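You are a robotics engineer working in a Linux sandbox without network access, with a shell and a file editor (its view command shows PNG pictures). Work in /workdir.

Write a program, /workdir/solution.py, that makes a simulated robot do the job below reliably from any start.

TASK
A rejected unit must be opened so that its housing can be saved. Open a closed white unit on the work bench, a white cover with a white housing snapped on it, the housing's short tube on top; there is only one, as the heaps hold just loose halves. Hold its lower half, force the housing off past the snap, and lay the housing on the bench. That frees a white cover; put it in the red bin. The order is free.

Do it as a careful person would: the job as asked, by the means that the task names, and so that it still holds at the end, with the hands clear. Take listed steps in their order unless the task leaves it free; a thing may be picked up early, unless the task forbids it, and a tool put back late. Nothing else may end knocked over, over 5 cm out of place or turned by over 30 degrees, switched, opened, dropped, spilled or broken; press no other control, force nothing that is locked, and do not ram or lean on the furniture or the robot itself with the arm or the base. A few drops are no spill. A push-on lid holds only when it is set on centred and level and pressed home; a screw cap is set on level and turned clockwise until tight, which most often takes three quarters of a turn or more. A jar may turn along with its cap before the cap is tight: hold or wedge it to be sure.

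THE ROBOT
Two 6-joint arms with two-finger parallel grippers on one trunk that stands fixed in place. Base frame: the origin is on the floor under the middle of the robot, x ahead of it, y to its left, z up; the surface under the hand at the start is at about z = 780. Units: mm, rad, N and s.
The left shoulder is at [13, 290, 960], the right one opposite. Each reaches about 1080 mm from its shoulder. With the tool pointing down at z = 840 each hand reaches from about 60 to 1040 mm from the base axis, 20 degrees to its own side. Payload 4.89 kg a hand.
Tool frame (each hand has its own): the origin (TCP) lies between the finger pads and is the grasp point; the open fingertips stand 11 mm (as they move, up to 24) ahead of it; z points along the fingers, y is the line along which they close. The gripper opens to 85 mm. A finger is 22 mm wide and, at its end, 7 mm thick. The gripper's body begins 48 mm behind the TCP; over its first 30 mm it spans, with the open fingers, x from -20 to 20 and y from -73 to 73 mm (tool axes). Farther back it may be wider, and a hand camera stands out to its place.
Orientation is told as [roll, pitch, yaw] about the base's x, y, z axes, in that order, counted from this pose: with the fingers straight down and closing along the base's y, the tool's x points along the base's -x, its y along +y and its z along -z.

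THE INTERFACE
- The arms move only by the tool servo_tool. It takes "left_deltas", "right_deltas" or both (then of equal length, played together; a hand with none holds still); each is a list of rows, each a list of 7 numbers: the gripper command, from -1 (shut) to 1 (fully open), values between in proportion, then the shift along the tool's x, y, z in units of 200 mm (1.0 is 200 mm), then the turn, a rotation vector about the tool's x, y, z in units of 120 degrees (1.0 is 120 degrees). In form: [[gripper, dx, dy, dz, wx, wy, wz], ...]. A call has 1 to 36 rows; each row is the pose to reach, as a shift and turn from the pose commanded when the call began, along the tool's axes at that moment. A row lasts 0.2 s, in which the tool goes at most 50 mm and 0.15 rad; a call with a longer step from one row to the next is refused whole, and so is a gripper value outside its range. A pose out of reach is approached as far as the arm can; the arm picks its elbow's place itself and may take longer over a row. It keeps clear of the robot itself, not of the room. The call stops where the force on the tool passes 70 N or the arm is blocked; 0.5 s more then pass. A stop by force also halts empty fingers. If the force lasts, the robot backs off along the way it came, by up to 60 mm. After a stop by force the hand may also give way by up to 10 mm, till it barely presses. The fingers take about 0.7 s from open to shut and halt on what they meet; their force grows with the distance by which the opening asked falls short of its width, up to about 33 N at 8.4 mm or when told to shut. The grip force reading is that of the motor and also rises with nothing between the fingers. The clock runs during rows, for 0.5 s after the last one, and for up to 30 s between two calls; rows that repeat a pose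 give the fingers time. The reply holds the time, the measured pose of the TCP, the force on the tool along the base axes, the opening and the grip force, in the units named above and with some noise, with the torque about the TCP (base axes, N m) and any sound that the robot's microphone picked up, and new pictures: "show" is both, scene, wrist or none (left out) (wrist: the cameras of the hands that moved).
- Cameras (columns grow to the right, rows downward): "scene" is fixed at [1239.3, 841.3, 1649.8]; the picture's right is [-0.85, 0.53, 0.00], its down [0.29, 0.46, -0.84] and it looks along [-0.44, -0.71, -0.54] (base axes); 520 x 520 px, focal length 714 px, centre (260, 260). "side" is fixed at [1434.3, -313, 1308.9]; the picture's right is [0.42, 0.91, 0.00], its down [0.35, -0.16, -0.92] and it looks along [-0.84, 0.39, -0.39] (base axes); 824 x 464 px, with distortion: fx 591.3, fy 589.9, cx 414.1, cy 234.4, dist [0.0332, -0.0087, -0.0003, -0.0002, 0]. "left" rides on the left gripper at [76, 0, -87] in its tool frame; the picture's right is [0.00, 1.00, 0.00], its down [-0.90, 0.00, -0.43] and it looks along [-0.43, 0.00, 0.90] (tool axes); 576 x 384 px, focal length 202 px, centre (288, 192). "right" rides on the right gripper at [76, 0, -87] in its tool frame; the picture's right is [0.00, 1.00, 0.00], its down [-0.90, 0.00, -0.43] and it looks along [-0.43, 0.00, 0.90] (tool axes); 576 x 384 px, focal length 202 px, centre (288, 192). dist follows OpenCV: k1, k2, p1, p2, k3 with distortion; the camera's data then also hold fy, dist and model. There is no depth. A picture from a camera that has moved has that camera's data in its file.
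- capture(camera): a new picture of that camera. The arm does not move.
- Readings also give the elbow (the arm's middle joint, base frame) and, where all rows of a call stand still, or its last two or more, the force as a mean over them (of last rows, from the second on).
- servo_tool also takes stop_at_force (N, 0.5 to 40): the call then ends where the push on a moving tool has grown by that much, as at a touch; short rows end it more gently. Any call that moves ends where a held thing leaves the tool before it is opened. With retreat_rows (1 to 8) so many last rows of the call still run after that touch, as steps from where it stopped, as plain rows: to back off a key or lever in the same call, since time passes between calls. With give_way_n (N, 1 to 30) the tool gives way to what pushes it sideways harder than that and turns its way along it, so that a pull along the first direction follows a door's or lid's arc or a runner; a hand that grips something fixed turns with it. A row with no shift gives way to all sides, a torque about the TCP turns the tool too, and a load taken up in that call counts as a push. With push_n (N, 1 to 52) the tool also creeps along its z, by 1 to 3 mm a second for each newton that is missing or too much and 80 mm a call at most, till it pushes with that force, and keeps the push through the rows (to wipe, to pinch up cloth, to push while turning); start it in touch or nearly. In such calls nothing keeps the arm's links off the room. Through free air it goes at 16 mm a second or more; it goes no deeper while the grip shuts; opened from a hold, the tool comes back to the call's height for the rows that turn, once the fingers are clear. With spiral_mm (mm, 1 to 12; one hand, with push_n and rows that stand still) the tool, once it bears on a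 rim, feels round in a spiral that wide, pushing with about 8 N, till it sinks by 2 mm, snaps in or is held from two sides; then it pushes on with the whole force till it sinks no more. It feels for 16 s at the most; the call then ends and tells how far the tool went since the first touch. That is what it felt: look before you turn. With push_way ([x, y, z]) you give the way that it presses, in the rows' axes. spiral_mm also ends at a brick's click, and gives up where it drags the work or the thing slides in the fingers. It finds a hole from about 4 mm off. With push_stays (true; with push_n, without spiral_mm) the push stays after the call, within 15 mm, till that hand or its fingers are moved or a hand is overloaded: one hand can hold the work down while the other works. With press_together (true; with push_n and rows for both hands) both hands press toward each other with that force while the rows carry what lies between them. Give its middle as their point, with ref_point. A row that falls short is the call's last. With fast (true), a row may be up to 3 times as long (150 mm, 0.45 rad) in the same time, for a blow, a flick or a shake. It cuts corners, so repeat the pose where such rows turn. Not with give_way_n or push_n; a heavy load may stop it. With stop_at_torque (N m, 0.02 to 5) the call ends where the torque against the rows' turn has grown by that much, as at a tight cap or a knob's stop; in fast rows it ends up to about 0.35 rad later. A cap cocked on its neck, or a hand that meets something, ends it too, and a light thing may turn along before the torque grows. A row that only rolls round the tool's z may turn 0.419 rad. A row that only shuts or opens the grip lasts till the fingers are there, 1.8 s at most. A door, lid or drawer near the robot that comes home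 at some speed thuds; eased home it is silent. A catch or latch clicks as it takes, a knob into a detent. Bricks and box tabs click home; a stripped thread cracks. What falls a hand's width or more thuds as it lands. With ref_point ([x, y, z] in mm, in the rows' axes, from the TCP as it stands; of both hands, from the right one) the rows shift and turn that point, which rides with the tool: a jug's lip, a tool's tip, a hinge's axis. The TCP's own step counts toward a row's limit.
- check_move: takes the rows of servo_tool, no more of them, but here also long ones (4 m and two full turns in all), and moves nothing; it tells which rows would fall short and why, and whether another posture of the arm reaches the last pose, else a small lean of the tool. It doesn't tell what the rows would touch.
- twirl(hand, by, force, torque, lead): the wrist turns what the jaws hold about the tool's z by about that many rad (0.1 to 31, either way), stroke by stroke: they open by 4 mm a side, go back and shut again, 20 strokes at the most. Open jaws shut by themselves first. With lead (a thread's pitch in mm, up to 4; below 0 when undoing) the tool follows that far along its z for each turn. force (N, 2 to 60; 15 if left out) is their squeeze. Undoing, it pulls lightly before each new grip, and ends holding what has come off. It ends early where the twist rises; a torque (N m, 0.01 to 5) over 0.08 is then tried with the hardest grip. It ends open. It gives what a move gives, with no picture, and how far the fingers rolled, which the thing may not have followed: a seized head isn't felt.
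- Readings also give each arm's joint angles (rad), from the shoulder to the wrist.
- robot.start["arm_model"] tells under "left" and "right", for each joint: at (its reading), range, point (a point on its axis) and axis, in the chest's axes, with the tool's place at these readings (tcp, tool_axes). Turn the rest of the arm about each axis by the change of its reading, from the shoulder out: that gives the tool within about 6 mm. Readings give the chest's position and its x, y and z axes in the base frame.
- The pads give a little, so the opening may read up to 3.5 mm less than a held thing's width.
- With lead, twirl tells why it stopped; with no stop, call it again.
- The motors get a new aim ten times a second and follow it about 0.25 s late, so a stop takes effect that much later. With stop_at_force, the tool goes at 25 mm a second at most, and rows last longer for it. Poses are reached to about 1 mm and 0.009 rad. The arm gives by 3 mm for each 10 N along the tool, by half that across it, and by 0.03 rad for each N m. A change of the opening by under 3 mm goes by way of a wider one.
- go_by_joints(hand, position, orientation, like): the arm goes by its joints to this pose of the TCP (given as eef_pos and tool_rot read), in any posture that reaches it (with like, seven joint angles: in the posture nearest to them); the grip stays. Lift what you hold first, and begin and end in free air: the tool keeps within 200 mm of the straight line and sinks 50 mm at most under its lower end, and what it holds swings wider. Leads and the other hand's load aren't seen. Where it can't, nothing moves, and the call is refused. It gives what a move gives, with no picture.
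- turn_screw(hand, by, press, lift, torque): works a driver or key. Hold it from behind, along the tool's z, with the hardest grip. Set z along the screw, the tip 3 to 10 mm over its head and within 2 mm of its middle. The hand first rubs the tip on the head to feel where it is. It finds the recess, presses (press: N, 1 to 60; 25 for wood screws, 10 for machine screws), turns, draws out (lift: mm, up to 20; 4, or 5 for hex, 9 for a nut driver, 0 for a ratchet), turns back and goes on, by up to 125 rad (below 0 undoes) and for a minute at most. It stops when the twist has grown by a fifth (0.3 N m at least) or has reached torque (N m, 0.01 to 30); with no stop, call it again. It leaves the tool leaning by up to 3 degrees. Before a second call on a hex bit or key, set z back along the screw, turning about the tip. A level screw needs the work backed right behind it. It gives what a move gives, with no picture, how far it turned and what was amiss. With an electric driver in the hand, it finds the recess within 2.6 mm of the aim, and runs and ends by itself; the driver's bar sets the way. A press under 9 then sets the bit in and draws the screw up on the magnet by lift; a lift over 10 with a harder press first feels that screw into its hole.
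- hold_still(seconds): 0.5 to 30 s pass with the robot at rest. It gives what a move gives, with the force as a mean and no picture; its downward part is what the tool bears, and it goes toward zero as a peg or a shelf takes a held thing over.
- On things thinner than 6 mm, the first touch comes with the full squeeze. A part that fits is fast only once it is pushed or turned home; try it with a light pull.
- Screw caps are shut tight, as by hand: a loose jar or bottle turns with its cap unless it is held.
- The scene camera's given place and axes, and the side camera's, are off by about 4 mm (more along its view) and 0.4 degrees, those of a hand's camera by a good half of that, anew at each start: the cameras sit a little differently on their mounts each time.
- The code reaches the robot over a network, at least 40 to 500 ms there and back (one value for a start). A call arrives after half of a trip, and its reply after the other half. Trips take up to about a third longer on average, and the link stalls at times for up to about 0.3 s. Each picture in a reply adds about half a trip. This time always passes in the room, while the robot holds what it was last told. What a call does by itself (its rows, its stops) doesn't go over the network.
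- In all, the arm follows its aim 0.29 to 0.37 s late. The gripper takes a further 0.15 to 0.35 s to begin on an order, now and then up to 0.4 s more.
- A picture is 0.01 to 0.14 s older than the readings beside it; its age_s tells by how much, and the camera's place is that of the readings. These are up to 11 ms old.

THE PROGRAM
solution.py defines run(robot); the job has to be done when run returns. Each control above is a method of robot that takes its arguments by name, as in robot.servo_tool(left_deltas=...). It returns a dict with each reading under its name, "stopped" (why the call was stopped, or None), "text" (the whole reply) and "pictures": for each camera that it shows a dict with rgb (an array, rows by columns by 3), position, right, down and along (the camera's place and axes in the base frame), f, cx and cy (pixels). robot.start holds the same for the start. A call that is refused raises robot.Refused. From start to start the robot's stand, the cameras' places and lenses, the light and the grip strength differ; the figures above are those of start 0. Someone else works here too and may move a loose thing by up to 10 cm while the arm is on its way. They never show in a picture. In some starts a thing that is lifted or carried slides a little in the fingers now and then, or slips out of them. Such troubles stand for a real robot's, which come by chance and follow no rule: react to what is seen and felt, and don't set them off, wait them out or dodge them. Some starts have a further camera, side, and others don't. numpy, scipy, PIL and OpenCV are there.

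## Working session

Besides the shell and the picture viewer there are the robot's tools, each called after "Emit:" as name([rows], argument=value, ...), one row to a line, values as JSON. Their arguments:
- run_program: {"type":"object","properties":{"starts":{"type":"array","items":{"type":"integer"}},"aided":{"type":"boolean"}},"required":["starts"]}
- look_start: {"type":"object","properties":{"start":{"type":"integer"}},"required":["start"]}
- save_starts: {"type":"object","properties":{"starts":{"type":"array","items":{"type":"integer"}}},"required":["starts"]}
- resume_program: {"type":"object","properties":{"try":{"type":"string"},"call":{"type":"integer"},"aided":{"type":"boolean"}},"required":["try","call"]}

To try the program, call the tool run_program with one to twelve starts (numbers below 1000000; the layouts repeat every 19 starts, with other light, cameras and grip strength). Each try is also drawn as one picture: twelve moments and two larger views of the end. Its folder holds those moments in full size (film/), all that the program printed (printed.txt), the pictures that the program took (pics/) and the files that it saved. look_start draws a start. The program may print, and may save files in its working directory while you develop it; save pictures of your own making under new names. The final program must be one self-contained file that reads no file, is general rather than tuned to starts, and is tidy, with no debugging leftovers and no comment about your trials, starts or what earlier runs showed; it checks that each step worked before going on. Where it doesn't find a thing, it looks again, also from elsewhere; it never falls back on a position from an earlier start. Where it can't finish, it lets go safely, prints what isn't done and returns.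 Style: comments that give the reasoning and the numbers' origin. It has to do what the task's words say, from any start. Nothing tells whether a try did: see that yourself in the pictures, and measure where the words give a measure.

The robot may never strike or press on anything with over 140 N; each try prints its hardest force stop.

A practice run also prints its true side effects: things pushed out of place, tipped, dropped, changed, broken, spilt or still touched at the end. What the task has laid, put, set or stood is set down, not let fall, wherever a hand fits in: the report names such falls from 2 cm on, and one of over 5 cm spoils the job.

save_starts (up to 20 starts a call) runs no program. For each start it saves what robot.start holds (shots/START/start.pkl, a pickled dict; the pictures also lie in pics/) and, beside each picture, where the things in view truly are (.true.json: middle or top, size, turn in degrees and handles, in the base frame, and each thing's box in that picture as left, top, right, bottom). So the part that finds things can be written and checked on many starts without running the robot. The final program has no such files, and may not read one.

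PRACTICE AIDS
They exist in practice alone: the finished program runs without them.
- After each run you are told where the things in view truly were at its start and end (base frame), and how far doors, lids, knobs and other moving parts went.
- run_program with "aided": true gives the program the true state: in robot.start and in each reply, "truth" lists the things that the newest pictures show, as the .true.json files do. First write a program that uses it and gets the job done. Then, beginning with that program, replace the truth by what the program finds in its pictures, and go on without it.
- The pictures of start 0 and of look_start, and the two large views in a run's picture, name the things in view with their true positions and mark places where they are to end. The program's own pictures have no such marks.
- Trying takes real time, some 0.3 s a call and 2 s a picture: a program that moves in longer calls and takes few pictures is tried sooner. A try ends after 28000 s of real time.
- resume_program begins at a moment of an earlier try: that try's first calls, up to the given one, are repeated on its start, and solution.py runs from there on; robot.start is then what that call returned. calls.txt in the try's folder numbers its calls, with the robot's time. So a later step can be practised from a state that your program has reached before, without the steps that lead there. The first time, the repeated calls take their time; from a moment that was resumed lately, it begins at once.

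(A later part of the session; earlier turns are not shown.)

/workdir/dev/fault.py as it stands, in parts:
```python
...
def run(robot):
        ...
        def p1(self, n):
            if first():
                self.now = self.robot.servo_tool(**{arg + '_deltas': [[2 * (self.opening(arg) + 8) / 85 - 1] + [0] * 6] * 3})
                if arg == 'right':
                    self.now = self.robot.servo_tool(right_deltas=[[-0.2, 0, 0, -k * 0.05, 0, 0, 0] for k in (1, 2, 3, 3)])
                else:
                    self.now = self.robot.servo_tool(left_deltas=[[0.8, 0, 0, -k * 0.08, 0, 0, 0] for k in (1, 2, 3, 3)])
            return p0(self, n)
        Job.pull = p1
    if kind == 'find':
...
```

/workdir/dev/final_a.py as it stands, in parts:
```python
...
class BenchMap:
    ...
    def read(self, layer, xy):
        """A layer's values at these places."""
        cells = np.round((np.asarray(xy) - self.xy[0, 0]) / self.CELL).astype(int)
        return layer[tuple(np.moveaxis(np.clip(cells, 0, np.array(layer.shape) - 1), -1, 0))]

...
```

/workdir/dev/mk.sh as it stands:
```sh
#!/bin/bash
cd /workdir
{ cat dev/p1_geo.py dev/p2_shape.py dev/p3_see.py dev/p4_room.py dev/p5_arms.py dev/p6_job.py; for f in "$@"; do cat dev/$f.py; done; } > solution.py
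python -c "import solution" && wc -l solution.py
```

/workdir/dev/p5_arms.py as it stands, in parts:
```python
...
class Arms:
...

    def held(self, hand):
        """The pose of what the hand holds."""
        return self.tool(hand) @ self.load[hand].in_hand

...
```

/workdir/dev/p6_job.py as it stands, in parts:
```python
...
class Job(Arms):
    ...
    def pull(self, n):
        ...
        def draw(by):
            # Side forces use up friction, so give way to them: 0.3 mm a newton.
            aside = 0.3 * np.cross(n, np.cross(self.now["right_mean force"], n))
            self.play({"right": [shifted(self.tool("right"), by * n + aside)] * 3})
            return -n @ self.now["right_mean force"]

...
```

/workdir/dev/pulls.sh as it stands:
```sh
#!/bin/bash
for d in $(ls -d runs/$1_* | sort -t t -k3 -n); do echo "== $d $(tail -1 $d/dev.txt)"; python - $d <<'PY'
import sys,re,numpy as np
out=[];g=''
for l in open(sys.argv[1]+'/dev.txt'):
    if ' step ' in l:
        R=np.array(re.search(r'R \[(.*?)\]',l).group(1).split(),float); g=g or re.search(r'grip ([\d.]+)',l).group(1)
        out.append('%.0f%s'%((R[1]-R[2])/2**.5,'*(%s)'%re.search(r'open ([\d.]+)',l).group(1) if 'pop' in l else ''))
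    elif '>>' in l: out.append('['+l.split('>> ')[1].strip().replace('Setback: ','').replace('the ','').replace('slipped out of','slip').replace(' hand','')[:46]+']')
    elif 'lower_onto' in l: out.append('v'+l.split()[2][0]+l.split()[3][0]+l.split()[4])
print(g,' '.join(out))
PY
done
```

```bash
cd /workdir; cat dev/p3_see.py dev/p4_room.py
```

```text
# ---------------------------------------------------------------- seeing

def fingertips(opening):
    """How far the fingertips stand ahead of the TCP.  They swing on 57 mm
    links, from the given 24 mm when shut to 11 mm when fully open."""
    return np.sqrt(57.15 ** 2 - (opening / 2 - 6.2) ** 2) - 33.15


def hand_boxes(opening):
    """Boxes round the pads, the finger links and the body, in the tool frame."""
    w, tip = opening / 2, fingertips(opening)
    boxes = [([-38, -38, -200], [38, 38, -78]), ([-20, -40, -78], [20, 40, -48])]
    for s in (-1, 1):
        boxes += [([-12, s * (w - 1), -40], [12, s * (w + 9), tip + 1]),
                  ([-9, s * (w + 5), -40], [9, s * (w + 15), tip - 4]),
                  ([-20, s * min(w, 12), -78], [20, s * 73, tip - 56]),
                  ([-15, s * w, -60], [15, s * (w + 25), tip - 36])]
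    return np.array(boxes, float)


def hand_points(opening):
    """Points all over the hand, with the camera, a 28 mm block behind its
    lens, and the box that stands out on the other side."""
    boxes = np.concatenate([hand_boxes(opening), [([-56, -18, -118], [-35, 18, -78])]])
    camera = apply(pose(turn(Y, -25.5), [76, 0, -87]), grid([-14, 0, 14], [-18, 0, 18], [-28, -14, 0]))
    return np.vstack([grid(*np.linspace(low, high, 6).T) for low, high in boxes] + [camera])


def tool_pose(reply, hand):
    rotation = Rotation.from_euler("xyz", reply[hand + "_tool_rot"]).as_matrix() @ DOWN
    return pose(rotation, reply[hand + "_eef_pos"])


def sample(image, pixels):
    flat = np.ascontiguousarray(pixels, np.float32).reshape(-1, pixels.shape[-2], 2)
    out = cv2.remap(image, flat, None, cv2.INTER_LINEAR)
    return out.reshape(pixels.shape[:-1] + image.shape[2:])


class View:
    """One picture of a hand camera, with the hands where they then stood."""

    def __init__(self, reply, camera, loads):
        p = reply["pictures"][camera]
        self.camera = camera
        self.eye = np.array(p["position"], float)
        self.axes = np.column_stack([p["right"], p["down"], p["along"]])
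        self.f, self.centre = p["f"], np.array([p["cx"], p["cy"]]) - 0.5
        self.hands = [(inverse(tool_pose(reply, h)), hand_boxes(reply[h + "_opening"])) for h in HANDS]
        self.loads = [(inverse(tool_pose(reply, h) @ load.in_hand), load.shape.box[None])
                      for h, load in loads.items()]
        self.rgb = cv2.GaussianBlur(p["rgb"].astype(np.float32), (0, 0), 0.7)
        # The green bench lacks red and the bin lacks green; white has both.  Dividing
        # by the local brightness makes the contrast the same in light and in shade.
        white = self.rgb[..., :2].min(2)
        gy, gx = np.gradient(white) / (cv2.GaussianBlur(white, (0, 0), 8) + 25)
        self.slope = np.dstack([gx, gy])
        # Edge direction as a doubled angle, of length near 1 at any clear edge.
        self.grain = np.dstack([gx * gx - gy * gy, 2 * gx * gy]) / (gx * gx + gy * gy + 0.03 ** 2)[..., None]

    def project(self, points):
        c = (points - self.eye) @ self.axes
        return self.centre + self.f * c[..., :2] / np.maximum(c[..., 2:], 1.0)

    def shows(self, points, laden=True):
        """Which points are in the picture and not behind a hand, nor, if laden,
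        behind what the hands hold."""
        pixels = self.project(points)
        free = ((pixels > 2) & (pixels < np.array(self.rgb.shape[1::-1]) - 3)).all(1)
        for to_tool, boxes in self.hands + (self.loads if laden else []):
            eye = apply(to_tool, self.eye)
            ray = apply(to_tool, points) - eye + 1e-9
            a, b = (boxes[:, 0, None] - eye) / ray, (boxes[:, 1, None] - eye) / ray
            enter, leave = np.minimum(a, b).max(2), np.maximum(a, b).min(2)
            free &= ~((enter < leave) & (leave > 0) & (enter < 1)).any(0)
        return free

    def edges(self, shape, at):
        """The shape's edge points in sight at a pose, and their normals in the picture."""
        seen = shape.seen_from(apply(inverse(at), self.eye))
        seen = seen[self.shows(apply(at, shape.points[seen]), laden=False)]
        points = apply(at, shape.points[seen])
        along = self.project(points + shape.along[seen] @ at[:3, :3].T) - self.project(points)
        return points, unit(along[:, ::-1] * [1, -1])


def agreement(grain, pixels, normals):
    """Per point, 1 where the picture has an edge running as the model's does."""
    nx, ny = normals.T
    return (sample(grain, pixels) * np.column_stack([nx * nx - ny * ny, 2 * nx * ny])).sum(-1)


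def refine(shape, views, at, reaches=(7, 5, 4, 3, 2, 2, 2)):
    """Draw the shape's edges onto the pictures' edges, looking so many pixels
    to each side.  Each camera may be off its given place, as stated, and most
    so along its view.  Returns the pose and the mean agreement there."""
    cameras = sorted({v.camera for v in views})
    off = np.zeros((len(cameras), 3))
    for reach in reaches:
        middle = apply(at, shape.middle)
        normal = np.diag(1 / np.r_[[8] * 3, [0.15] * 3, np.tile([1.1, 1.1, 2.2], len(cameras)) / 5] ** 2)
        pull = -normal @ np.r_[np.zeros(6), off.ravel()]
        for view in views:
            c = cameras.index(view.camera)
            points, normals = view.edges(shape, shifted(at, view.axes @ off[c]))
            if len(points) < 10:
                continue
            steps = np.arange(-reach, reach + 0.1, 0.25)
            pixels = view.project(points)
            slope = sample(view.slope, pixels[:, None] + normals[:, None] * steps[:, None])
            across = np.abs((slope * normals[:, None]).sum(2))
            strength = np.maximum(2 * across - np.linalg.norm(slope, axis=2), 0)
            best = (np.sqrt(strength) * np.exp(-0.5 * (steps / (1.5 * reach)) ** 2)).argmax(1)
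            miss, found = steps[best], strength[np.arange(len(best)), best]
            weight = found ** 2 / (found ** 2 + 0.04 ** 2) / (1 + (miss / (0.4 * reach)) ** 2)
            rate = np.column_stack([((view.project(points + e) - pixels) * normals).sum(1) for e in np.eye(3)])
            jacobian = np.zeros((len(points), len(pull)))
            jacobian[:, :6] = np.c_[rate, np.cross(points - middle, rate)]
            jacobian[:, 6 + 3 * c:9 + 3 * c] = rate @ view.axes
            normal += jacobian.T @ (jacobian * weight[:, None])
            pull += jacobian.T @ (miss * weight)
        step = np.linalg.solve(normal, pull)
        spin = Rotation.from_rotvec(step[3:6]).as_matrix()
        at = pose(spin, middle + step[:3] - spin @ middle) @ at
        off += step[6:].reshape(-1, 3)
    if all(abs(angle(view.eye - middle, at[:3, 2]) - 90) < 20 for view in views):
        return at, 0.0          # seen edge-on, a flat part would match any straight edge
    marks = [np.zeros(10)]      # so that a shape all but out of sight scores low
    for view in views:
        points, normals = view.edges(shape, shifted(at, view.axes @ off[cameras.index(view.camera)]))
        if len(points):
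            marks.append(agreement(view.grain, view.project(points), normals))
    return at, np.concatenate(marks).mean()


def search(shape, views, guesses, shifts, keep=5):
    """Try every guess at every shift on blurred edges, then refine the best few."""
    blurred = [cv2.GaussianBlur(v.grain, (0, 0), 2.0) for v in views]
    ranked = []
    for guess in guesses:
        total, count = np.zeros(len(shifts)), 10
        for view, grain in zip(views, blurred):
            points, normals = view.edges(shape, guess)
            if len(points):
                total += agreement(grain, view.project(points + shifts[:, None]), normals).sum(1)
                count += len(points)
        ranked.append((total.max() / count, shifted(guess, shifts[total.argmax()])))
    ranked.sort(key=lambda r: -r[0])
    return max((refine(shape, views, at) for _, at in ranked[:keep]), key=lambda r: r[1])


# ---------------------------------------------------------------- the bench and the bin

def largest(mask, weight=None):
    """The mask's largest connected patch."""
    labels, count = ndimage.label(mask)
    if not count:
        return mask
    sizes = ndimage.sum(mask if weight is None else weight, labels, range(1, count + 1))
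    return labels == 1 + np.argmax(sizes)


def hull_of(points, size):
    """A mask of this size with the convex hull of the pixel positions filled in."""
    out = np.zeros(size, np.uint8)
    if len(points) > 2:
        corners = cv2.convexHull(np.round(16 * np.clip(points, -2000, 2000)).astype(np.int32))
        cv2.fillConvexPoly(out, corners, 1, shift=4)
    return out > 0


def hull(mask):
    return hull_of(np.argwhere(mask)[:, ::-1], mask.shape)


class BenchMap:
    """The pictures laid flat on the bench plane, within the arms' reach."""

    CELL = 4.0

    def __init__(self, views):
        self.xy = np.stack(np.meshgrid(np.arange(200, 1150, self.CELL), np.arange(-700, 700, self.CELL),
                                       indexing="ij"), -1)
        size = self.xy.shape[:2]
        points = np.dstack([self.xy, np.full(size, BENCH + 10)])
        nearest = np.full(size, np.inf)
        green, busy = np.zeros(size, bool), np.ones(size, bool)
        self.white, self.standout = np.zeros(size), np.zeros(size)
        for view in views:
            seen = view.shows(points.reshape(-1, 3)).reshape(size)
            rgb = sample(view.rgb, view.project(points))
            distance = np.where(seen, np.linalg.norm(points - view.eye, axis=2), np.inf)
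            use, nearest = distance < nearest, np.minimum(distance, nearest)
            # Glare and stains on the mat fade softly; things and the bench's
            # edge stand out sharply, by over a tenth of the brightness a cell.
            level = np.log(rgb + 25)
            steps = np.hypot(*np.gradient(level, axis=(0, 1))).max(2)
            busy[use] = (steps > 0.1)[use]
            green[use] = (rgb[..., 1] > 1.12 * rgb[..., 0] + 2)[use] & (rgb[..., 2] < 1.6 * rgb[..., 1])[use]
            if (seen & green).any():
                # Whiteness, as the logarithm of the brightness over the mat's.  A
                # lone part fills a 50 mm square with it and little of a 130 mm one.
                white = seen * (level.min(2) - np.median(level.min(2)[seen & green]))
                contrast = ndimage.uniform_filter(white, 13) - ndimage.uniform_filter(white, 33)
                self.white[use], self.standout[use] = white[use], contrast[use]
        labels, _ = ndimage.label(busy, np.ones((3, 3)))
        busy &= np.bincount(labels.ravel())[labels] > 12    # smaller specks are glints
        self.mat = largest(~busy, green)
        self.bench = hull(self.mat & green)
        self.white[self.mat] = 0    # that is glare

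    def read(self, layer, xy):
        """A layer's values at these places."""
        cells = np.round((np.asarray(xy) - self.xy[0, 0]) / self.CELL).astype(int)
        return layer[tuple(np.moveaxis(np.clip(cells, 0, np.array(layer.shape) - 1), -1, 0))]

    def white_spots(self):
        """Places on the bench where a lone white part may lie, the likeliest
        first: the more bare mat 55 to 80 mm round it, the likelier."""
        radius = self.CELL * np.hypot(*np.mgrid[-20:21, -20:21])
        ring = ((radius > 55) & (radius <= 80)).astype(np.float32)
        alone = cv2.filter2D(self.mat.astype(np.float32), -1, ring / ring.sum())
        peaks = (self.standout == ndimage.maximum_filter(self.standout, 15)) & (self.standout > 0.2)
        peaks &= ndimage.binary_dilation(self.bench, iterations=5) & (np.linalg.norm(self.xy, axis=2) < REACH)
        spots = self.xy[peaks][np.argsort(-(self.standout * alone ** 3)[peaks])]
        return [xy for xy in spots if self.whiteness(xy) > 0.6]

    def whiteness(self, xy):
        """Of a part-sized patch: 0.7 to 1.2 on a part, about 0.35 on a stain or label."""
        return self.read(self.white, circle(xy, 22)).mean()

    def mark(self, xy, radius, free):
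        """Note that a part has left, or come to lie at, this place."""
        disc = np.linalg.norm(self.xy - xy, axis=2) < radius
        self.mat[disc], self.white[disc] = free, not free

    def room(self):
        """How far each cell is from the nearest thing or edge."""
        return ndimage.distance_transform_edt(np.pad(self.mat & self.bench, 1))[1:-1, 1:-1] * self.CELL

    def clear_spot(self, near, enough, span=0):
        """A place near the given one with free bench round it, and round the
        line reaching 'span' to each side.  Up to 'enough', a millimetre of room
        is worth going five farther."""
        room = ndimage.minimum_filter1d(self.room(), 1 + 2 * int(span / self.CELL), axis=1)
        merit = 5 * np.minimum(room, enough) - np.linalg.norm(self.xy - near, axis=2)
        best = np.unravel_index(np.where(room > 55, merit, -np.inf).argmax(), room.shape)
        if room[best] <= 55:    # a part reaches that far from its middle
            raise Setback("no clear place on the bench")
        return self.xy[best]

    def way_out(self, xy, length):
        """The straight way of this length from xy that keeps farthest from things."""
        room = np.minimum(self.room(), length)
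        ways = circle((0, 0), length)
        along = self.read(room, xy + ways[:, None] * np.linspace(0, 1, 20)[:, None])
        return np.r_[ways[np.sqrt(along).sum(1).argmax()], 0]


# The bin's frame: the origin is on the bench under its middle, x runs along it
# away from the robot.  The sizes were measured in pictures from above.
BIN_TOP = np.array([114.0, 73.0, 123.0])    # half length, half width and height of the rim
BIN_FOOT = np.array([110.0, 68.0, 0.0])
BIN_INSIDE = np.array([107.0, 66.0, 5.0])   # likewise of the floor
BIN_LIP = 69.0      # the front wall is this low
BIN_BAR = 88.0      # x at which a stacking bar crosses it


def find_bin(views, known=None):
    """The bin's pose, or None: a box of its size is moved over the bench till
    its outline matches the largest red patch.  A patch that the picture's edge
    cuts off fits many poses, so it can only confirm and trim a known one."""
    corners = np.vstack([grid([-1, 1], [-1, 1], [1]) * size for size in (BIN_TOP, BIN_FOOT)])
    evidence, guesses = [], []
    for view in views:
        r, g, b = view.rgb[::2, ::2].transpose(2, 0, 1)
        not_orange = g - b < 0.075 * (r - b)    # that ratio is about 0 for red, 0.14 for orange
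        red = largest(ndimage.binary_opening((r > 1.75 * g + 4) & (r > 1.6 * b + 4) & not_orange))
        whole = red.sum() == red[1:-1, 1:-1].sum()
        if red.sum() < 150 or (known is None and not whole):
            continue
        pixels = 2.0 * np.indices(red.shape).reshape(2, -1).T[:, ::-1]
        rays = np.c_[(pixels - view.centre) / view.f, np.ones(len(pixels))] @ view.axes.T
        points = view.eye + rays * ((BENCH + BIN_TOP[2] / 2 - view.eye[2]) / np.minimum(rays[:, 2:], -0.05))
        evidence.append((view, np.where(hull(red), 1.0, -1.0 * view.shows(points).reshape(red.shape))))
        if whole:
            guesses += [np.r_[np.median(points[red.ravel()], axis=0)[:2], yaw] for yaw in range(-90, 90, 30)]

    def placed(p):
        return pose(turn(Z, (p[2] + 90) % 180 - 90), [p[0], p[1], BENCH])

    def misfit(p):
        """From -1 for a perfect match, with a slight pull toward the known pose."""
        box = apply(placed(p), corners)
        match = sum(votes[hull_of(view.project(box) / 2, votes.shape)].sum() for view, votes in evidence)
        pull = 0 if known is None else 0.001 * min(sum(gap(known, placed(p))), 50)
        return pull - match / max(sum((votes > 0).sum() for _, votes in evidence), 1)

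    firsts = sorted(guesses, key=misfit)[:4]
    if known is not None:
        firsts.append(np.r_[known[:2, 3], heading(known)])
    best = min((optimize.minimize(misfit, p, method="Nelder-Mead", options={
        "initial_simplex": p + np.r_[[np.zeros(3)], np.diag([20, 20, 10])], "xatol": 0.3, "fatol": 0.001})
        for p in firsts), key=lambda r: r.fun, default=None)
    if best is None or best.fun > -0.65 or (not guesses and sum(gap(known, placed(best.x))) > 35):
        return None
    return placed(best.x)


def room_in_bin(points):
    """How near to a wall these points, in the bin's frame, come when they are
    lowered straight down into it."""
    x, y, z = points.T
    front = np.maximum(z - BIN_LIP, BIN_INSIDE[0] + x)
    others = np.maximum(z - BIN_TOP[2], np.minimum(BIN_BAR - x, BIN_INSIDE[1] - np.abs(y)))
    return min(front.min(), others.min())


def room_by_bin(points):
    """Likewise, when they are lowered outside it."""
    x, y, z = points.T
    over_lip = np.minimum(z - BIN_LIP, BIN_INSIDE[1] - 6 - np.abs(y))
    return np.max([np.abs(x) - BIN_TOP[0], np.abs(y) - BIN_TOP[1], z - BIN_TOP[2], over_lip], axis=0).min()


def fit_leaning(view, bin_at):
    """The cover's best pose leaning on the bin's front wall, and its agreement."""
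    guesses = []
    for slope, face, spin in grid([35, 52, 68, 82], [0, 180], range(0, 360, 15)):
        rotation = turn(Y, face - slope) @ turn(Z, spin)
        x, y, z = (COVER.points @ rotation.T).T
        place = [-BIN_FOOT[0] - x[z < z.min() + BIN_LIP].max(), -y.mean(), -z.min()]
        guesses.append(bin_at @ pose(rotation, place))
    return search(COVER, [view], guesses, grid([-8, -2, 4], range(-60, 61, 4), [0]) @ bin_at[:3, :3].T, keep=8)


def white_in_bin(view, bin_at):
    """The area, in square mm, of the bin's floor that is hidden by something not red."""
    floor = apply(bin_at, grid(range(-104, 105, 2), range(-64, 65, 2), [BIN_INSIDE[2] + 8]))
    r, g, b = sample(view.rgb, view.project(floor[view.shows(floor)])).T
    return 4 * np.count_nonzero(r < 1.25 * g)
```

```bash
cd /workdir; python - <<'E'
import re
p='dev/p5_arms.py'; s=open(p).read()
s=s.replace('''    def held(self, hand):
''','''    def force(self, hand):
        """The force on the tool: a mean, where the last rows stood still."""
        return np.array(self.now.get(hand + "_mean force", self.now[hand + "_ft_force"]))

    def held(self, hand):
''',1)
open(p,'w').write(s)
p='dev/p6_job.py'; s=open(p).read()
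s=s.replace('np.cross(self.now["right_mean force"], n)','np.cross(self.force("right"), n)').replace('-n @ self.now["right_mean force"]','-n @ self.force("right")')
open(p,'w').write(s)
p='dev/fault.py'; s=open(p).read()
s=s.replace('''            return p0(self, n)
''','''                self.now = self.robot.servo_tool(**{arg + '_deltas': [[-1] + [0] * 6] * 3})
            return p0(self, n)
''',1)
open(p,'w').write(s)
E
grep -n "mean force" dev/p*.py | grep -v old | grep -v before
cat > dev/fault1.py <<'E'

TAG = 'tug2'
CASES = [('letgo', 'right'), ('letgo', 'left'), ('letgo', 'right'), ('letgo', 'left'), ('nosnap', 0), ('noplace', 0)]
E
dev/mk.sh tail fault1 fault; rm -f dev.txt /tmp/fault_tug2_*
```

```text
dev/p5_arms.py:39:        return np.array(self.now.get(hand + "_mean force", self.now[hand + "_ft_force"]))
1461 solution.py
```

Emit:
run_program(starts=[46,110,31,108,106,112], aided=true)

```text
start 46: the program ran to its end; ended at 103 s after 85 calls; force stops 0; side effects: none; picture: runs/052_start46/film.png
truly, at the start (base frame, mm): plastic cover middle [541.0, -157.0, 789.0], turned -89.0 degrees; reject bin middle [850.0, 115.0, 842.0], turned -90.0 degrees; spray bottle trigger middle [720.0, -353.0, 1005.0], turned to -0.0 degrees (shut 0.0, open 20.0); plastic housing middle [545.0, -147.0, 814.0], turned -89.0 degrees; spray bottle middle [720.0, -390.0, 915.0], turned -90.0 degrees; ink pad middle [729.0, -250.0, 784.0], turned -90.0 degrees
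truly, at the end (base frame, mm): plastic cover middle [517.0, 27.0, 789.0], turned -83.0 degrees; reject bin middle [850.0, 115.0, 842.0], turned -90.0 degrees; spray bottle trigger middle [720.0, -353.0, 1005.0], turned to -0.0 degrees (shut 0.0, open 20.0); plastic housing middle [531.0, -162.0, 797.0], turned -90.0 degrees; spray bottle middle [720.0, -390.0, 915.0], turned -90.0 degrees
truly, parts that move: spray bottle trigger turns from 0 (shut) to 20 (open) degrees: -0 at the start, -0 to -0 on the way, -0 at the end; ink pad lid turns from 180 (shut) to 0 (open) degrees: -0 at the start, -0 to -0 on the way, -0 at the end

start 110: the program ran to its end; ended at 295 s after 147 calls; force stops 0; side effects: none; picture: runs/052_start110/film.png
truly, at the start (base frame, mm): plastic cover middle [541.0, -157.0, 789.0], turned -89.0 degrees; reject bin middle [850.0, 115.0, 842.0], turned -90.0 degrees; spray bottle trigger middle [720.0, -353.0, 1005.0], turned to -0.0 degrees (shut 0.0, open 20.0); plastic housing middle [545.0, -147.0, 814.0], turned -89.0 degrees; spray bottle middle [720.0, -390.0, 915.0], turned -90.0 degrees; plastic cover middle [755.0, 367.0, 805.0], turned -71.0 degrees; plastic cover middle [800.0, 366.0, 809.0], turned -25.0 degrees; plastic cover middle [831.0, 435.0, 854.0], turned 115.0 degrees; plastic cover middle [774.0, 431.0, 802.0], turned -127.0 degrees; ink pad middle [729.0, -250.0, 784.0], turned -90.0 degrees
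truly, at the end (base frame, mm): plastic cover middle [864.0, 136.0, 793.0], turned -85.0 degrees; reject bin middle [850.0, 115.0, 842.0], turned -90.0 degrees; spray bottle trigger middle [720.0, -353.0, 1005.0], turned to -0.0 degrees (shut 0.0, open 20.0); plastic housing middle [503.0, -163.0, 797.0], turned -90.0 degrees; spray bottle middle [720.0, -390.0, 915.0], turned -90.0 degrees
truly, parts that move: spray bottle trigger turns from 0 (shut) to 20 (open) degrees: -0 at the start, -0 to -0 on the way, -0 at the end; ink pad lid turns from 180 (shut) to 0 (open) degrees: -0 at the start, -0 to -0 on the way, -0 at the end

start 31: the program ran to its end; ended at 305 s after 186 calls; force stops 0; side effects: none; picture: runs/052_start31/film.png
truly, at the start (base frame, mm): plastic cover middle [591.0, -157.0, 789.0], turned -89.0 degrees; reject bin middle [900.0, 115.0, 842.0], turned -90.0 degrees; spray bottle trigger middle [770.0, -354.0, 1005.0], turned to -0.0 degrees (shut 0.0, open 20.0); plastic housing middle [595.0, -147.0, 814.0], turned -89.0 degrees
truly, at the end (base frame, mm): plastic cover middle [894.0, 133.0, 793.0], turned -86.0 degrees; reject bin middle [900.0, 115.0, 842.0], turned -90.0 degrees; plastic housing middle [543.0, -169.0, 797.0], turned -94.0 degrees; spray bottle trigger middle [770.0, -354.0, 1005.0], turned to -0.0 degrees (shut 0.0, open 20.0); spray bottle middle [770.0, -390.0, 915.0], turned -90.0 degrees
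truly, parts that move: spray bottle trigger turns from 0 (shut) to 20 (open) degrees: -0 at the start, -0 to -0 on the way, -0 at the end; ink pad lid turns from 180 (shut) to 0 (open) degrees: -0 at the start, -0 to -0 on the way, -0 at the end; top bench drawer unit drawer slides from 0 (shut) to 455 (open) mm: 0 at the start, 0 to 0 on the way, 0 at the end

start 108: the program ran to its end; ended at 817 s after 450 calls; force stops 0; side effects: none; picture: runs/052_start108/film.png
truly, at the start (base frame, mm): plastic cover middle [541.0, -157.0, 789.0], turned -89.0 degrees; reject bin middle [850.0, 115.0, 842.0], turned -90.0 degrees; spray bottle trigger middle [720.0, -353.0, 1005.0], turned to -0.0 degrees (shut 0.0, open 20.0); plastic housing middle [545.0, -147.0, 814.0], turned -89.0 degrees; spray bottle middle [720.0, -390.0, 915.0], turned -90.0 degrees
truly, at the end (base frame, mm): plastic cover middle [504.0, -18.0, 789.0], turned -87.0 degrees; reject bin middle [850.0, 115.0, 842.0], turned -90.0 degrees; spray bottle trigger middle [720.0, -353.0, 1005.0], turned to -0.0 degrees (shut 0.0, open 20.0); plastic housing middle [507.0, -8.0, 814.0], turned -87.0 degrees; spray bottle middle [720.0, -390.0, 915.0], turned -90.0 degrees; ink pad middle [729.0, -250.0, 784.0], turned -90.0 degrees
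truly, parts that move: spray bottle trigger turns from 0 (shut) to 20 (open) degrees: -0 at the start, -0 to -0 on the way, -0 at the end; ink pad lid turns from 180 (shut) to 0 (open) degrees: -0 at the start, -0 to -0 on the way, -0 at the end

start 106: the program ran to its end; ended at 226 s after 120 calls; force stops 0; side effects: none; picture: runs/052_start106/film.png
truly, at the start (base frame, mm): plastic cover middle [541.0, -157.0, 789.0], turned -89.0 degrees; reject bin middle [850.0, 115.0, 842.0], turned -90.0 degrees; spray bottle trigger middle [720.0, -353.0, 1005.0], turned to -0.0 degrees (shut 0.0, open 20.0); plastic housing middle [545.0, -147.0, 814.0], turned -89.0 degrees; spray bottle middle [720.0, -390.0, 915.0], turned -90.0 degrees
truly, at the end (base frame, mm): plastic cover middle [873.0, 116.0, 794.0], turned 80.0 degrees; reject bin middle [850.0, 115.0, 842.0], turned -90.0 degrees; spray bottle trigger middle [720.0, -353.0, 1005.0], turned to -0.0 degrees (shut 0.0, open 20.0); plastic housing middle [508.0, -114.0, 797.0], turned -88.0 degrees; spray bottle middle [720.0, -390.0, 915.0], turned -90.0 degrees
truly, parts that move: spray bottle trigger turns from 0 (shut) to 20 (open) degrees: -0 at the start, -0 to -0 on the way, -0 at the end; ink pad lid turns from 180 (shut) to 0 (open) degrees: -0 at the start, -0 to -0 on the way, -0 at the end

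start 112: the program ran to its end; ended at 234 s after 133 calls; force stops 0; side effects: none; picture: runs/052_start112/film.png
truly, at the start (base frame, mm): plastic cover middle [541.0, -157.0, 789.0], turned -89.0 degrees; reject bin middle [850.0, 115.0, 842.0], turned -90.0 degrees; spray bottle trigger middle [720.0, -353.0, 1005.0], turned to -0.0 degrees (shut 0.0, open 20.0); plastic housing middle [545.0, -147.0, 814.0], turned -89.0 degrees; spray bottle middle [720.0, -390.0, 915.0], turned -90.0 degrees; empty tape core middle [680.0, 0.0, 785.0], turned -90.0 degrees
truly, at the end (base frame, mm): plastic cover middle [842.0, 88.0, 794.0], turned 98.0 degrees; reject bin middle [850.0, 115.0, 842.0], turned -90.0 degrees; spray bottle trigger middle [720.0, -353.0, 1005.0], turned to -0.0 degrees (shut 0.0, open 20.0); plastic housing middle [514.0, -113.0, 797.0], turned -92.0 degrees; spray bottle middle [720.0, -390.0, 915.0], turned -90.0 degrees
truly, parts that move: spray bottle trigger turns from 0 (shut) to 20 (open) degrees: -0 at the start, -0 to -0 on the way, -0 at the end; ink pad lid turns from 180 (shut) to 0 (open) degrees: -0 at the start, -0 to -0 on the way, -0 at the end
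```

```bash
cd /workdir; for s in 46 110 31 108 106 112; do head -1 runs/052_start$s/dev.txt; done; dev/pulls.sh 052 | cut -c1-900
```

```text
CASE ('noplace', 0) /workdir/runs/052_start46
CASE ('letgo', 'right') /workdir/runs/052_start110
CASE ('letgo', 'left') /workdir/runs/052_start31
CASE ('nosnap', 0) /workdir/runs/052_start108
CASE ('letgo', 'right') /workdir/runs/052_start106
CASE ('letgo', 'left') /workdir/runs/052_start112
== runs/052_start31 time 305.0
16.9 [too little of tube is left between pads] vrT0.5 -0 [cover slip left] vrT0.8 6 11 16 -1*(64.1) vlT-1.0 vrT0.6 vlT-7.3 [Done: housing on bench, cover in red bin.]
== runs/052_start46 time  97.3
20.8 6 9 14 -0*(54.7) [cover slid in fingers] vlT6.6 vrT3.6 [red bin is not to be seen] [red bin is not to be seen] [red bin is not to be seen] [red bin is not to be seen] [red bin is not to be seen] [red bin is not to be seen] [red bin is not to be seen] [red bin is not to be seen] [red bin is not to be seen] [red bin is not to be seen] [Not done: putting cover in red bin]
== runs/052_start106 time 225.9
23.5 0 [unit slip right] vlT4.2 5 11 7*(63.7) 0 vrT-0.3 vlT4.7 [Done: housing on bench, cover in red bin.]
== runs/052_start108 time 817.2
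 [no snap] vrT-2.9 [no snap] vrT-3.7 [no snap] vrT-3.1 [no snap] vrT-3.4 [no snap] vrT-3.2 [no snap] vrT-3.0 [no snap] vrT-3.1 [no snap] vrT-2.6 [no snap] vrT-3.0 [no snap] vrT-2.5 [Not done: opening unit, laying housing on benc]
== runs/052_start110 time 294.5
20.9 0 [unit slip right] vlT-0.3 5 12 14 -1*(64.0) vlT-0.8 vrT0.9 vlT4.7 [Done: housing on bench, cover in red bin.]
== runs/052_start112 time 234.2
21.0 [unit slip right] 0 [cover slip left] vrT-2.1 5 11 1*(63.9) vrT0.1 [cover slip left] [Done: housing on bench, cover in red bin.]
```

```bash
cd /workdir; tail -22 runs/052_start112/dev.txt | cut -c1-220; cat runs/052_start112/printed.txt | tail -8; dev/mk.sh; rm -f dev.txt; tail -5 solution.py
```

```text
184.9 check_hold right True off [-0.9 -1.7  1.8] rot [1.4 0.2 0. ]
193.2 pushed [515.1 113.4 852. ] [-0.1, -0.3, -0.2]
193.2 lower_onto right True 0.1
196.7 search housing v[15] 0.65 [ 516.9 -108.4  813.2] n[ -0.3  -0.1 100. ] u[99.9 -3.2  0.3]
196.7 search housing v[15] 0.66 [ 516.9 -108.4  813.2] n[ -0.3  -0.2 100. ] u[99.9 -3.2  0.3]
196.7 search cover v[15] 0.46 [ 515.5 -108.8  822.3] n[-3.8 -0.8 99.9] u[99.9 -3.4  3.8]
205.5 find_bin v[16] [852.9 112.4] 1.4
208.0 plan_bin [  0.    0.  160.9] [  0.   24.  160.9] z[ 33.7  17.4 -92.5] x[-5.9 98.5 16.3]
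212.0 search cover v[17] 0.43 [633.1  66.  925. ] n[ 10.1 -97.2 -21.2] u[93.7  2.1 34.8]
212.0 check_hold left True off [ 3.4  0.8 -0.3] rot [-0.4  3.1 -0. ]
212.0 find_bin v[17] [853. 115.] -0.2
212.0 plan_bin [  0.    0.  159.6] [  0.   24.  159.6] z[ 33.7  17.4 -92.5] x[-5.9 98.5 16.3]
219.3 lost {'cover': array([860.6, 120.8, 921.4])} stopped in row 13 (left hand): the held thing left the tool; the commanded pose is now the measured one
219.3 >> Setback: the cover slipped out of the left hand
225.4 find_bin v[18] [850.3 115.6] -0.2
225.4 white_in_bin 4960
227.6 find_bin v[19] [852.2 115.6] 1.7
227.6 white_in_bin 3828
229.9 find_bin v[20] [851.4 114.7] 1.1
229.9 white_in_bin 4324
234.2 >> Done: housing on the bench, cover in the red bin.
time 234.2
1302 solution.py
    job.leave()
    steps = {"opening the unit": job.opened, "laying the housing on the bench": job.housing_laid,
             "putting the cover in the red bin": job.cover_binned}
    undone = [step for step, done in steps.items() if not done]
    print("Not done: " + ", ".join(undone) if undone else "Done: housing on the bench, cover in the red bin.")
```

Emit:
run_program(starts=[55,56,57,58,59,60,61,62,63,64,65,66], aided=false)

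```text
start 55: the program ran to its end; ended at 124 s after 75 calls; force stops 0; side effects: none; picture: runs/053_start55/film.png
truly, at the start (base frame, mm): plastic cover middle [541.0, -157.0, 789.0], turned -89.0 degrees; reject bin middle [850.0, 115.0, 842.0], turned -90.0 degrees; spray bottle trigger middle [720.0, -353.0, 1005.0], turned to -0.0 degrees (shut 0.0, open 20.0); plastic housing middle [545.0, -147.0, 814.0], turned -89.0 degrees; spray bottle middle [720.0, -390.0, 915.0], turned -90.0 degrees
truly, at the end (base frame, mm): plastic cover middle [875.0, 113.0, 794.0], turned 83.0 degrees; reject bin middle [850.0, 115.0, 842.0], turned -90.0 degrees; spray bottle trigger middle [720.0, -353.0, 1005.0], turned to -0.0 degrees (shut 0.0, open 20.0); plastic housing middle [534.0, -108.0, 797.0], turned -73.0 degrees; spray bottle middle [720.0, -390.0, 915.0], turned -90.0 degrees
truly, parts that move: spray bottle trigger turns from 0 (shut) to 20 (open) degrees: -0 at the start, -0 to -0 on the way, -0 at the end; ink pad lid turns from 180 (shut) to 0 (open) degrees: -0 at the start, -0 to -0 on the way, -0 at the end; top bench drawer unit drawer slides from 0 (shut) to 455 (open) mm: 0 at the start, 0 to 0 on the way, 0 at the end
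Done: housing on the bench, cover in the red bin.

start 56: the program ran to its end; ended at 118 s after 72 calls; force stops 0; side effects: none; picture: runs/053_start56/film.png
truly, at the start (base frame, mm): plastic cover middle [541.0, -157.0, 789.0], turned -89.0 degrees; reject bin middle [850.0, 115.0, 842.0], turned -90.0 degrees; spray bottle trigger middle [720.0, -353.0, 1005.0], turned to -0.0 degrees (shut 0.0, open 20.0); plastic housing middle [545.0, -147.0, 814.0], turned -89.0 degrees; spray bottle middle [720.0, -390.0, 915.0], turned -90.0 degrees; empty tape core middle [680.0, 0.0, 785.0], turned -90.0 degrees
truly, at the end (base frame, mm): plastic cover middle [872.0, 107.0, 794.0], turned 84.0 degrees; reject bin middle [850.0, 115.0, 842.0], turned -90.0 degrees; spray bottle trigger middle [720.0, -353.0, 1005.0], turned to -0.0 degrees (shut 0.0, open 20.0); plastic housing middle [532.0, -112.0, 797.0], turned -89.0 degrees; spray bottle middle [720.0, -390.0, 915.0], turned -90.0 degrees
truly, parts that move: spray bottle trigger turns from 0 (shut) to 20 (open) degrees: -0 at the start, -0 to -0 on the way, -0 at the end; ink pad lid turns from 180 (shut) to 0 (open) degrees: -0 at the start, -0 to -0 on the way, -0 at the end; top bench drawer unit drawer slides from 0 (shut) to 455 (open) mm: 0 at the start, 0 to 0 on the way, 0 at the end
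Done: housing on the bench, cover in the red bin.

start 57: the program ran to its end; ended at 169 s after 95 calls; force stops 0; side effects: none; picture: runs/053_start57/film.png
truly, at the start (base frame, mm): plastic cover middle [641.0, -157.0, 789.0], turned -89.0 degrees; reject bin middle [950.0, 115.0, 842.0], turned -90.0 degrees; spray bottle trigger middle [820.0, -354.0, 1005.0], turned to -0.0 degrees (shut 0.0, open 20.0); plastic housing middle [645.0, -147.0, 814.0], turned -89.0 degrees; spray bottle middle [820.0, -390.0, 915.0], turned -90.0 degrees
truly, at the end (base frame, mm): plastic cover middle [963.0, 136.0, 793.0], turned -85.0 degrees; reject bin middle [950.0, 115.0, 842.0], turned -90.0 degrees; plastic housing middle [583.0, -165.0, 797.0], turned -89.0 degrees; spray bottle trigger middle [820.0, -354.0, 1005.0], turned to -0.0 degrees (shut 0.0, open 20.0)
truly, parts that move: spray bottle trigger turns from 0 (shut) to 20 (open) degrees: -0 at the start, -0 to -0 on the way, -0 at the end; ink pad lid turns from 180 (shut) to 0 (open) degrees: -0 at the start, -0 to -0 on the way, -0 at the end; top bench drawer unit drawer slides from 0 (shut) to 455 (open) mm: 0 at the start, 0 to 0 on the way, 0 at the end
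Done: housing on the bench, cover in the red bin.

start 58: the program ran to its end; ended at 120 s after 73 calls; force stops 0; side effects: none; picture: runs/053_start58/film.png
truly, at the start (base frame, mm): plastic cover middle [591.0, -157.0, 789.0], turned -89.0 degrees; reject bin middle [900.0, 115.0, 842.0], turned -90.0 degrees; spray bottle trigger middle [770.0, -353.0, 1005.0], turned to -0.0 degrees (shut 0.0, open 20.0); plastic housing middle [595.0, -147.0, 814.0], turned -89.0 degrees; spray bottle middle [770.0, -390.0, 915.0], turned -90.0 degrees
truly, at the end (base frame, mm): plastic cover middle [920.0, 112.0, 794.0], turned 82.0 degrees; reject bin middle [900.0, 115.0, 842.0], turned -90.0 degrees; spray bottle trigger middle [770.0, -353.0, 1005.0], turned to -0.0 degrees (shut 0.0, open 20.0); plastic housing middle [575.0, -112.0, 797.0], turned -89.0 degrees; spray bottle middle [770.0, -390.0, 915.0], turned -90.0 degrees
truly, parts that move: spray bottle trigger turns from 0 (shut) to 20 (open) degrees: -0 at the start, -0 to -0 on the way, -0 at the end; ink pad lid turns from 180 (shut) to 0 (open) degrees: -0 at the start, -0 to -0 on the way, -0 at the end
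Done: housing on the bench, cover in the red bin.

start 59: the program ran to its end; ended at 163 s after 95 calls; force stops 0; side effects: none; picture: runs/053_start59/film.png
truly, at the start (base frame, mm): plastic cover middle [541.0, -157.0, 789.0], turned -89.0 degrees; reject bin middle [850.0, 115.0, 842.0], turned -90.0 degrees; spray bottle trigger middle [720.0, -353.0, 1005.0], turned to -0.0 degrees (shut 0.0, open 20.0); plastic housing middle [545.0, -147.0, 814.0], turned -89.0 degrees; spray bottle middle [720.0, -390.0, 915.0], turned -90.0 degrees; empty tape core middle [680.0, 0.0, 785.0], turned -90.0 degrees; plastic cover middle [755.0, 367.0, 805.0], turned -71.0 degrees; ink pad middle [729.0, -250.0, 784.0], turned -90.0 degrees
truly, at the end (base frame, mm): plastic cover middle [867.0, 136.0, 793.0], turned -88.0 degrees; reject bin middle [850.0, 115.0, 842.0], turned -90.0 degrees; spray bottle trigger middle [720.0, -353.0, 1005.0], turned to -0.0 degrees (shut 0.0, open 20.0); plastic housing middle [530.0, -166.0, 797.0], turned -90.0 degrees; spray bottle middle [720.0, -390.0, 915.0], turned -90.0 degrees
truly, parts that move: spray bottle trigger turns from 0 (shut) to 20 (open) degrees: -0 at the start, -0 to -0 on the way, -0 at the end; ink pad lid turns from 180 (shut) to 0 (open) degrees: -0 at the start, -0 to -0 on the way, -0 at the end; top bench drawer unit drawer slides from 0 (shut) to 455 (open) mm: 0 at the start, 0 to 0 on the way, 0 at the end
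Done: housing on the bench, cover in the red bin.

start 60: the program ran to its end; ended at 145 s after 74 calls; force stops 0; side effects: none; picture: runs/053_start60/film.png
truly, at the start (base frame, mm): plastic cover middle [641.0, -157.0, 789.0], turned -89.0 degrees; reject bin middle [950.0, 115.0, 842.0], turned -90.0 degrees; spray bottle trigger middle [820.0, -354.0, 1005.0], turned to -0.0 degrees (shut 0.0, open 20.0); plastic housing middle [645.0, -147.0, 814.0], turned -89.0 degrees
truly, at the end (base frame, mm): plastic cover middle [972.0, 112.0, 794.0], turned 84.0 degrees; reject bin middle [950.0, 115.0, 842.0], turned -90.0 degrees; plastic housing middle [633.0, -112.0, 797.0], turned -91.0 degrees; spray bottle trigger middle [820.0, -354.0, 1005.0], turned to -0.0 degrees (shut 0.0, open 20.0)
truly, parts that move: spray bottle trigger turns from 0 (shut) to 20 (open) degrees: -0 at the start, -0 to -0 on the way, -0 at the end; ink pad lid turns from 180 (shut) to 0 (open) degrees: -0 at the start, -0 to -0 on the way, -0 at the end
Done: housing on the bench, cover in the red bin.

start 61: the program ran to its end; ended at 117 s after 72 calls; force stops 0; side effects: none; picture: runs/053_start61/film.png
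truly, at the start (base frame, mm): plastic cover middle [591.0, -157.0, 789.0], turned -89.0 degrees; reject bin middle [900.0, 115.0, 842.0], turned -90.0 degrees; spray bottle trigger middle [770.0, -354.0, 1005.0], turned to -0.0 degrees (shut 0.0, open 20.0); plastic housing middle [595.0, -147.0, 814.0], turned -89.0 degrees; spray bottle middle [770.0, -390.0, 915.0], turned -90.0 degrees
truly, at the end (base frame, mm): plastic cover middle [921.0, 111.0, 794.0], turned 85.0 degrees; reject bin middle [900.0, 115.0, 842.0], turned -90.0 degrees; spray bottle trigger middle [770.0, -354.0, 1005.0], turned to -0.0 degrees (shut 0.0, open 20.0); plastic housing middle [578.0, -111.0, 797.0], turned -91.0 degrees; spray bottle middle [770.0, -390.0, 915.0], turned -90.0 degrees
truly, parts that move: spray bottle trigger turns from 0 (shut) to 20 (open) degrees: -0 at the start, -0 to -0 on the way, -0 at the end; ink pad lid turns from 180 (shut) to 0 (open) degrees: -0 at the start, -0 to -0 on the way, -0 at the end
Done: housing on the bench, cover in the red bin.

start 62: the program ran to its end; ended at 139 s after 76 calls; force stops 0; side effects: none; picture: runs/053_start62/film.png
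truly, at the start (base frame, mm): plastic cover middle [541.0, -157.0, 789.0], turned -89.0 degrees; reject bin middle [850.0, 115.0, 842.0], turned -90.0 degrees; spray bottle trigger middle [720.0, -353.0, 1005.0], turned to -0.0 degrees (shut 0.0, open 20.0); plastic housing middle [545.0, -147.0, 814.0], turned -89.0 degrees; spray bottle middle [720.0, -390.0, 915.0], turned -90.0 degrees; ink pad middle [729.0, -250.0, 784.0], turned -90.0 degrees; lot card middle [735.0, -105.0, 781.0], turned -87.0 degrees; empty tape core middle [680.0, 0.0, 785.0], turned -90.0 degrees
truly, at the end (base frame, mm): plastic cover middle [870.0, 98.0, 794.0], turned 83.0 degrees; reject bin middle [850.0, 115.0, 842.0], turned -90.0 degrees; spray bottle trigger middle [720.0, -353.0, 1005.0], turned to -0.0 degrees (shut 0.0, open 20.0); plastic housing middle [531.0, -113.0, 797.0], turned -89.0 degrees; spray bottle middle [720.0, -390.0, 915.0], turned -90.0 degrees
truly, parts that move: spray bottle trigger turns from 0 (shut) to 20 (open) degrees: -0 at the start, -0 to -0 on the way, -0 at the end; ink pad lid turns from 180 (shut) to 0 (open) degrees: -0 at the start, -0 to -0 on the way, -0 at the end
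Done: housing on the bench, cover in the red bin.

start 63: the program ran to its end; ended at 138 s after 79 calls; force stops 0; side effects: none; picture: runs/053_start63/film.png
truly, at the start (base frame, mm): plastic cover middle [641.0, -157.0, 789.0], turned -89.0 degrees; reject bin middle [950.0, 115.0, 842.0], turned -90.0 degrees; spray bottle trigger middle [820.0, -353.0, 1005.0], turned to -0.0 degrees (shut 0.0, open 20.0)
truly, at the end (base frame, mm): plastic cover middle [970.0, 114.0, 794.0], turned 85.0 degrees; reject bin middle [950.0, 115.0, 842.0], turned -90.0 degrees; plastic housing middle [629.0, -113.0, 797.0], turned -90.0 degrees; spray bottle trigger middle [820.0, -353.0, 1005.0], turned to -0.0 degrees (shut 0.0, open 20.0)
truly, parts that move: spray bottle trigger turns from 0 (shut) to 20 (open) degrees: -0 at the start, -0 to -0 on the way, -0 at the end; ink pad lid turns from 180 (shut) to 0 (open) degrees: -0 at the start, -0 to -0 on the way, -0 at the end
Done: housing on the bench, cover in the red bin.

start 64: the program ran to its end; ended at 126 s after 72 calls; force stops 0; side effects: none; picture: runs/053_start64/film.png
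truly, at the start (base frame, mm): plastic cover middle [591.0, -157.0, 789.0], turned -89.0 degrees; reject bin middle [900.0, 115.0, 842.0], turned -90.0 degrees; spray bottle trigger middle [770.0, -354.0, 1005.0], turned to -0.0 degrees (shut 0.0, open 20.0); plastic housing middle [595.0, -147.0, 814.0], turned -89.0 degrees; spray bottle middle [770.0, -390.0, 915.0], turned -90.0 degrees
truly, at the end (base frame, mm): plastic cover middle [921.0, 113.0, 794.0], turned 85.0 degrees; reject bin middle [900.0, 115.0, 842.0], turned -90.0 degrees; spray bottle trigger middle [770.0, -354.0, 1005.0], turned to -0.0 degrees (shut 0.0, open 20.0); plastic housing middle [574.0, -113.0, 797.0], turned -91.0 degrees; spray bottle middle [770.0, -390.0, 915.0], turned -90.0 degrees
truly, parts that move: spray bottle trigger turns from 0 (shut) to 20 (open) degrees: -0 at the start, -0 to -0 on the way, -0 at the end; ink pad lid turns from 180 (shut) to 0 (open) degrees: -0 at the start, -0 to -0 on the way, -0 at the end
Done: housing on the bench, cover in the red bin.

start 65: the program ran to its end; ended at 120 s after 69 calls; force stops 0; side effects: none; picture: runs/053_start65/film.png
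truly, at the start (base frame, mm): plastic cover middle [541.0, -157.0, 789.0], turned -89.0 degrees; reject bin middle [850.0, 115.0, 842.0], turned -90.0 degrees; spray bottle trigger middle [720.0, -353.0, 1005.0], turned to -0.0 degrees (shut 0.0, open 20.0); plastic housing middle [545.0, -147.0, 814.0], turned -89.0 degrees; plastic cover middle [755.0, 367.0, 805.0], turned -71.0 degrees; spray bottle middle [720.0, -390.0, 915.0], turned -90.0 degrees; plastic cover middle [831.0, 435.0, 854.0], turned 115.0 degrees; plastic cover middle [800.0, 366.0, 809.0], turned -25.0 degrees; plastic cover middle [774.0, 431.0, 802.0], turned -127.0 degrees
truly, at the end (base frame, mm): plastic cover middle [871.0, 108.0, 794.0], turned 81.0 degrees; reject bin middle [850.0, 115.0, 842.0], turned -90.0 degrees; spray bottle trigger middle [720.0, -353.0, 1005.0], turned to -0.0 degrees (shut 0.0, open 20.0); plastic housing middle [527.0, -109.0, 797.0], turned -89.0 degrees; spray bottle middle [720.0, -390.0, 915.0], turned -90.0 degrees
truly, parts that move: spray bottle trigger turns from 0 (shut) to 20 (open) degrees: -0 at the start, -0 to -0 on the way, -0 at the end; ink pad lid turns from 180 (shut) to 0 (open) degrees: -0 at the start, -0 to -0 on the way, -0 at the end
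Done: housing on the bench, cover in the red bin.

start 66: the program ran to its end; ended at 168 s after 91 calls; force stops 0; side effects: none; picture: runs/053_start66/film.png
truly, at the start (base frame, mm): plastic cover middle [641.0, -157.0, 789.0], turned -89.0 degrees; reject bin middle [950.0, 115.0, 842.0], turned -90.0 degrees
truly, at the end (base frame, mm): plastic cover middle [960.0, 136.0, 793.0], turned -85.0 degrees; reject bin middle [950.0, 115.0, 842.0], turned -90.0 degrees; plastic housing middle [606.0, -170.0, 797.0], turned -90.0 degrees; spray bottle trigger middle [820.0, -353.0, 1005.0], turned to -0.0 degrees (shut 0.0, open 20.0)
truly, parts that move: spray bottle trigger turns from 0 (shut) to 20 (open) degrees: -0 at the start, -0 to -0 on the way, -0 at the end; ink pad lid turns from 180 (shut) to 0 (open) degrees: -0 at the start, -0 to -0 on the way, -0 at the end; top bench drawer unit drawer slides from 0 (shut) to 455 (open) mm: 0 at the start, 0 to 0 on the way, 0 at the end
Done: housing on the bench, cover in the red bin.
```

```bash
cd /workdir; for s in $(seq 55 66); do echo "== $s: $(cat runs/053_start$s/printed.txt | tr '\n' '|')"; done; ls runs/053_start57
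```

```text
== 55: Done: housing on the bench, cover in the red bin.|
== 56: Done: housing on the bench, cover in the red bin.|
== 57: Done: housing on the bench, cover in the red bin.|
== 58: Done: housing on the bench, cover in the red bin.|
== 59: Done: housing on the bench, cover in the red bin.|
== 60: Done: housing on the bench, cover in the red bin.|
== 61: Done: housing on the bench, cover in the red bin.|
== 62: Done: housing on the bench, cover in the red bin.|
== 63: Done: housing on the bench, cover in the red bin.|
== 64: Done: housing on the bench, cover in the red bin.|
== 65: Done: housing on the bench, cover in the red bin.|
== 66: Done: housing on the bench, cover in the red bin.|
calls.txt
film
film.png
pics
printed.txt
solution.py
```

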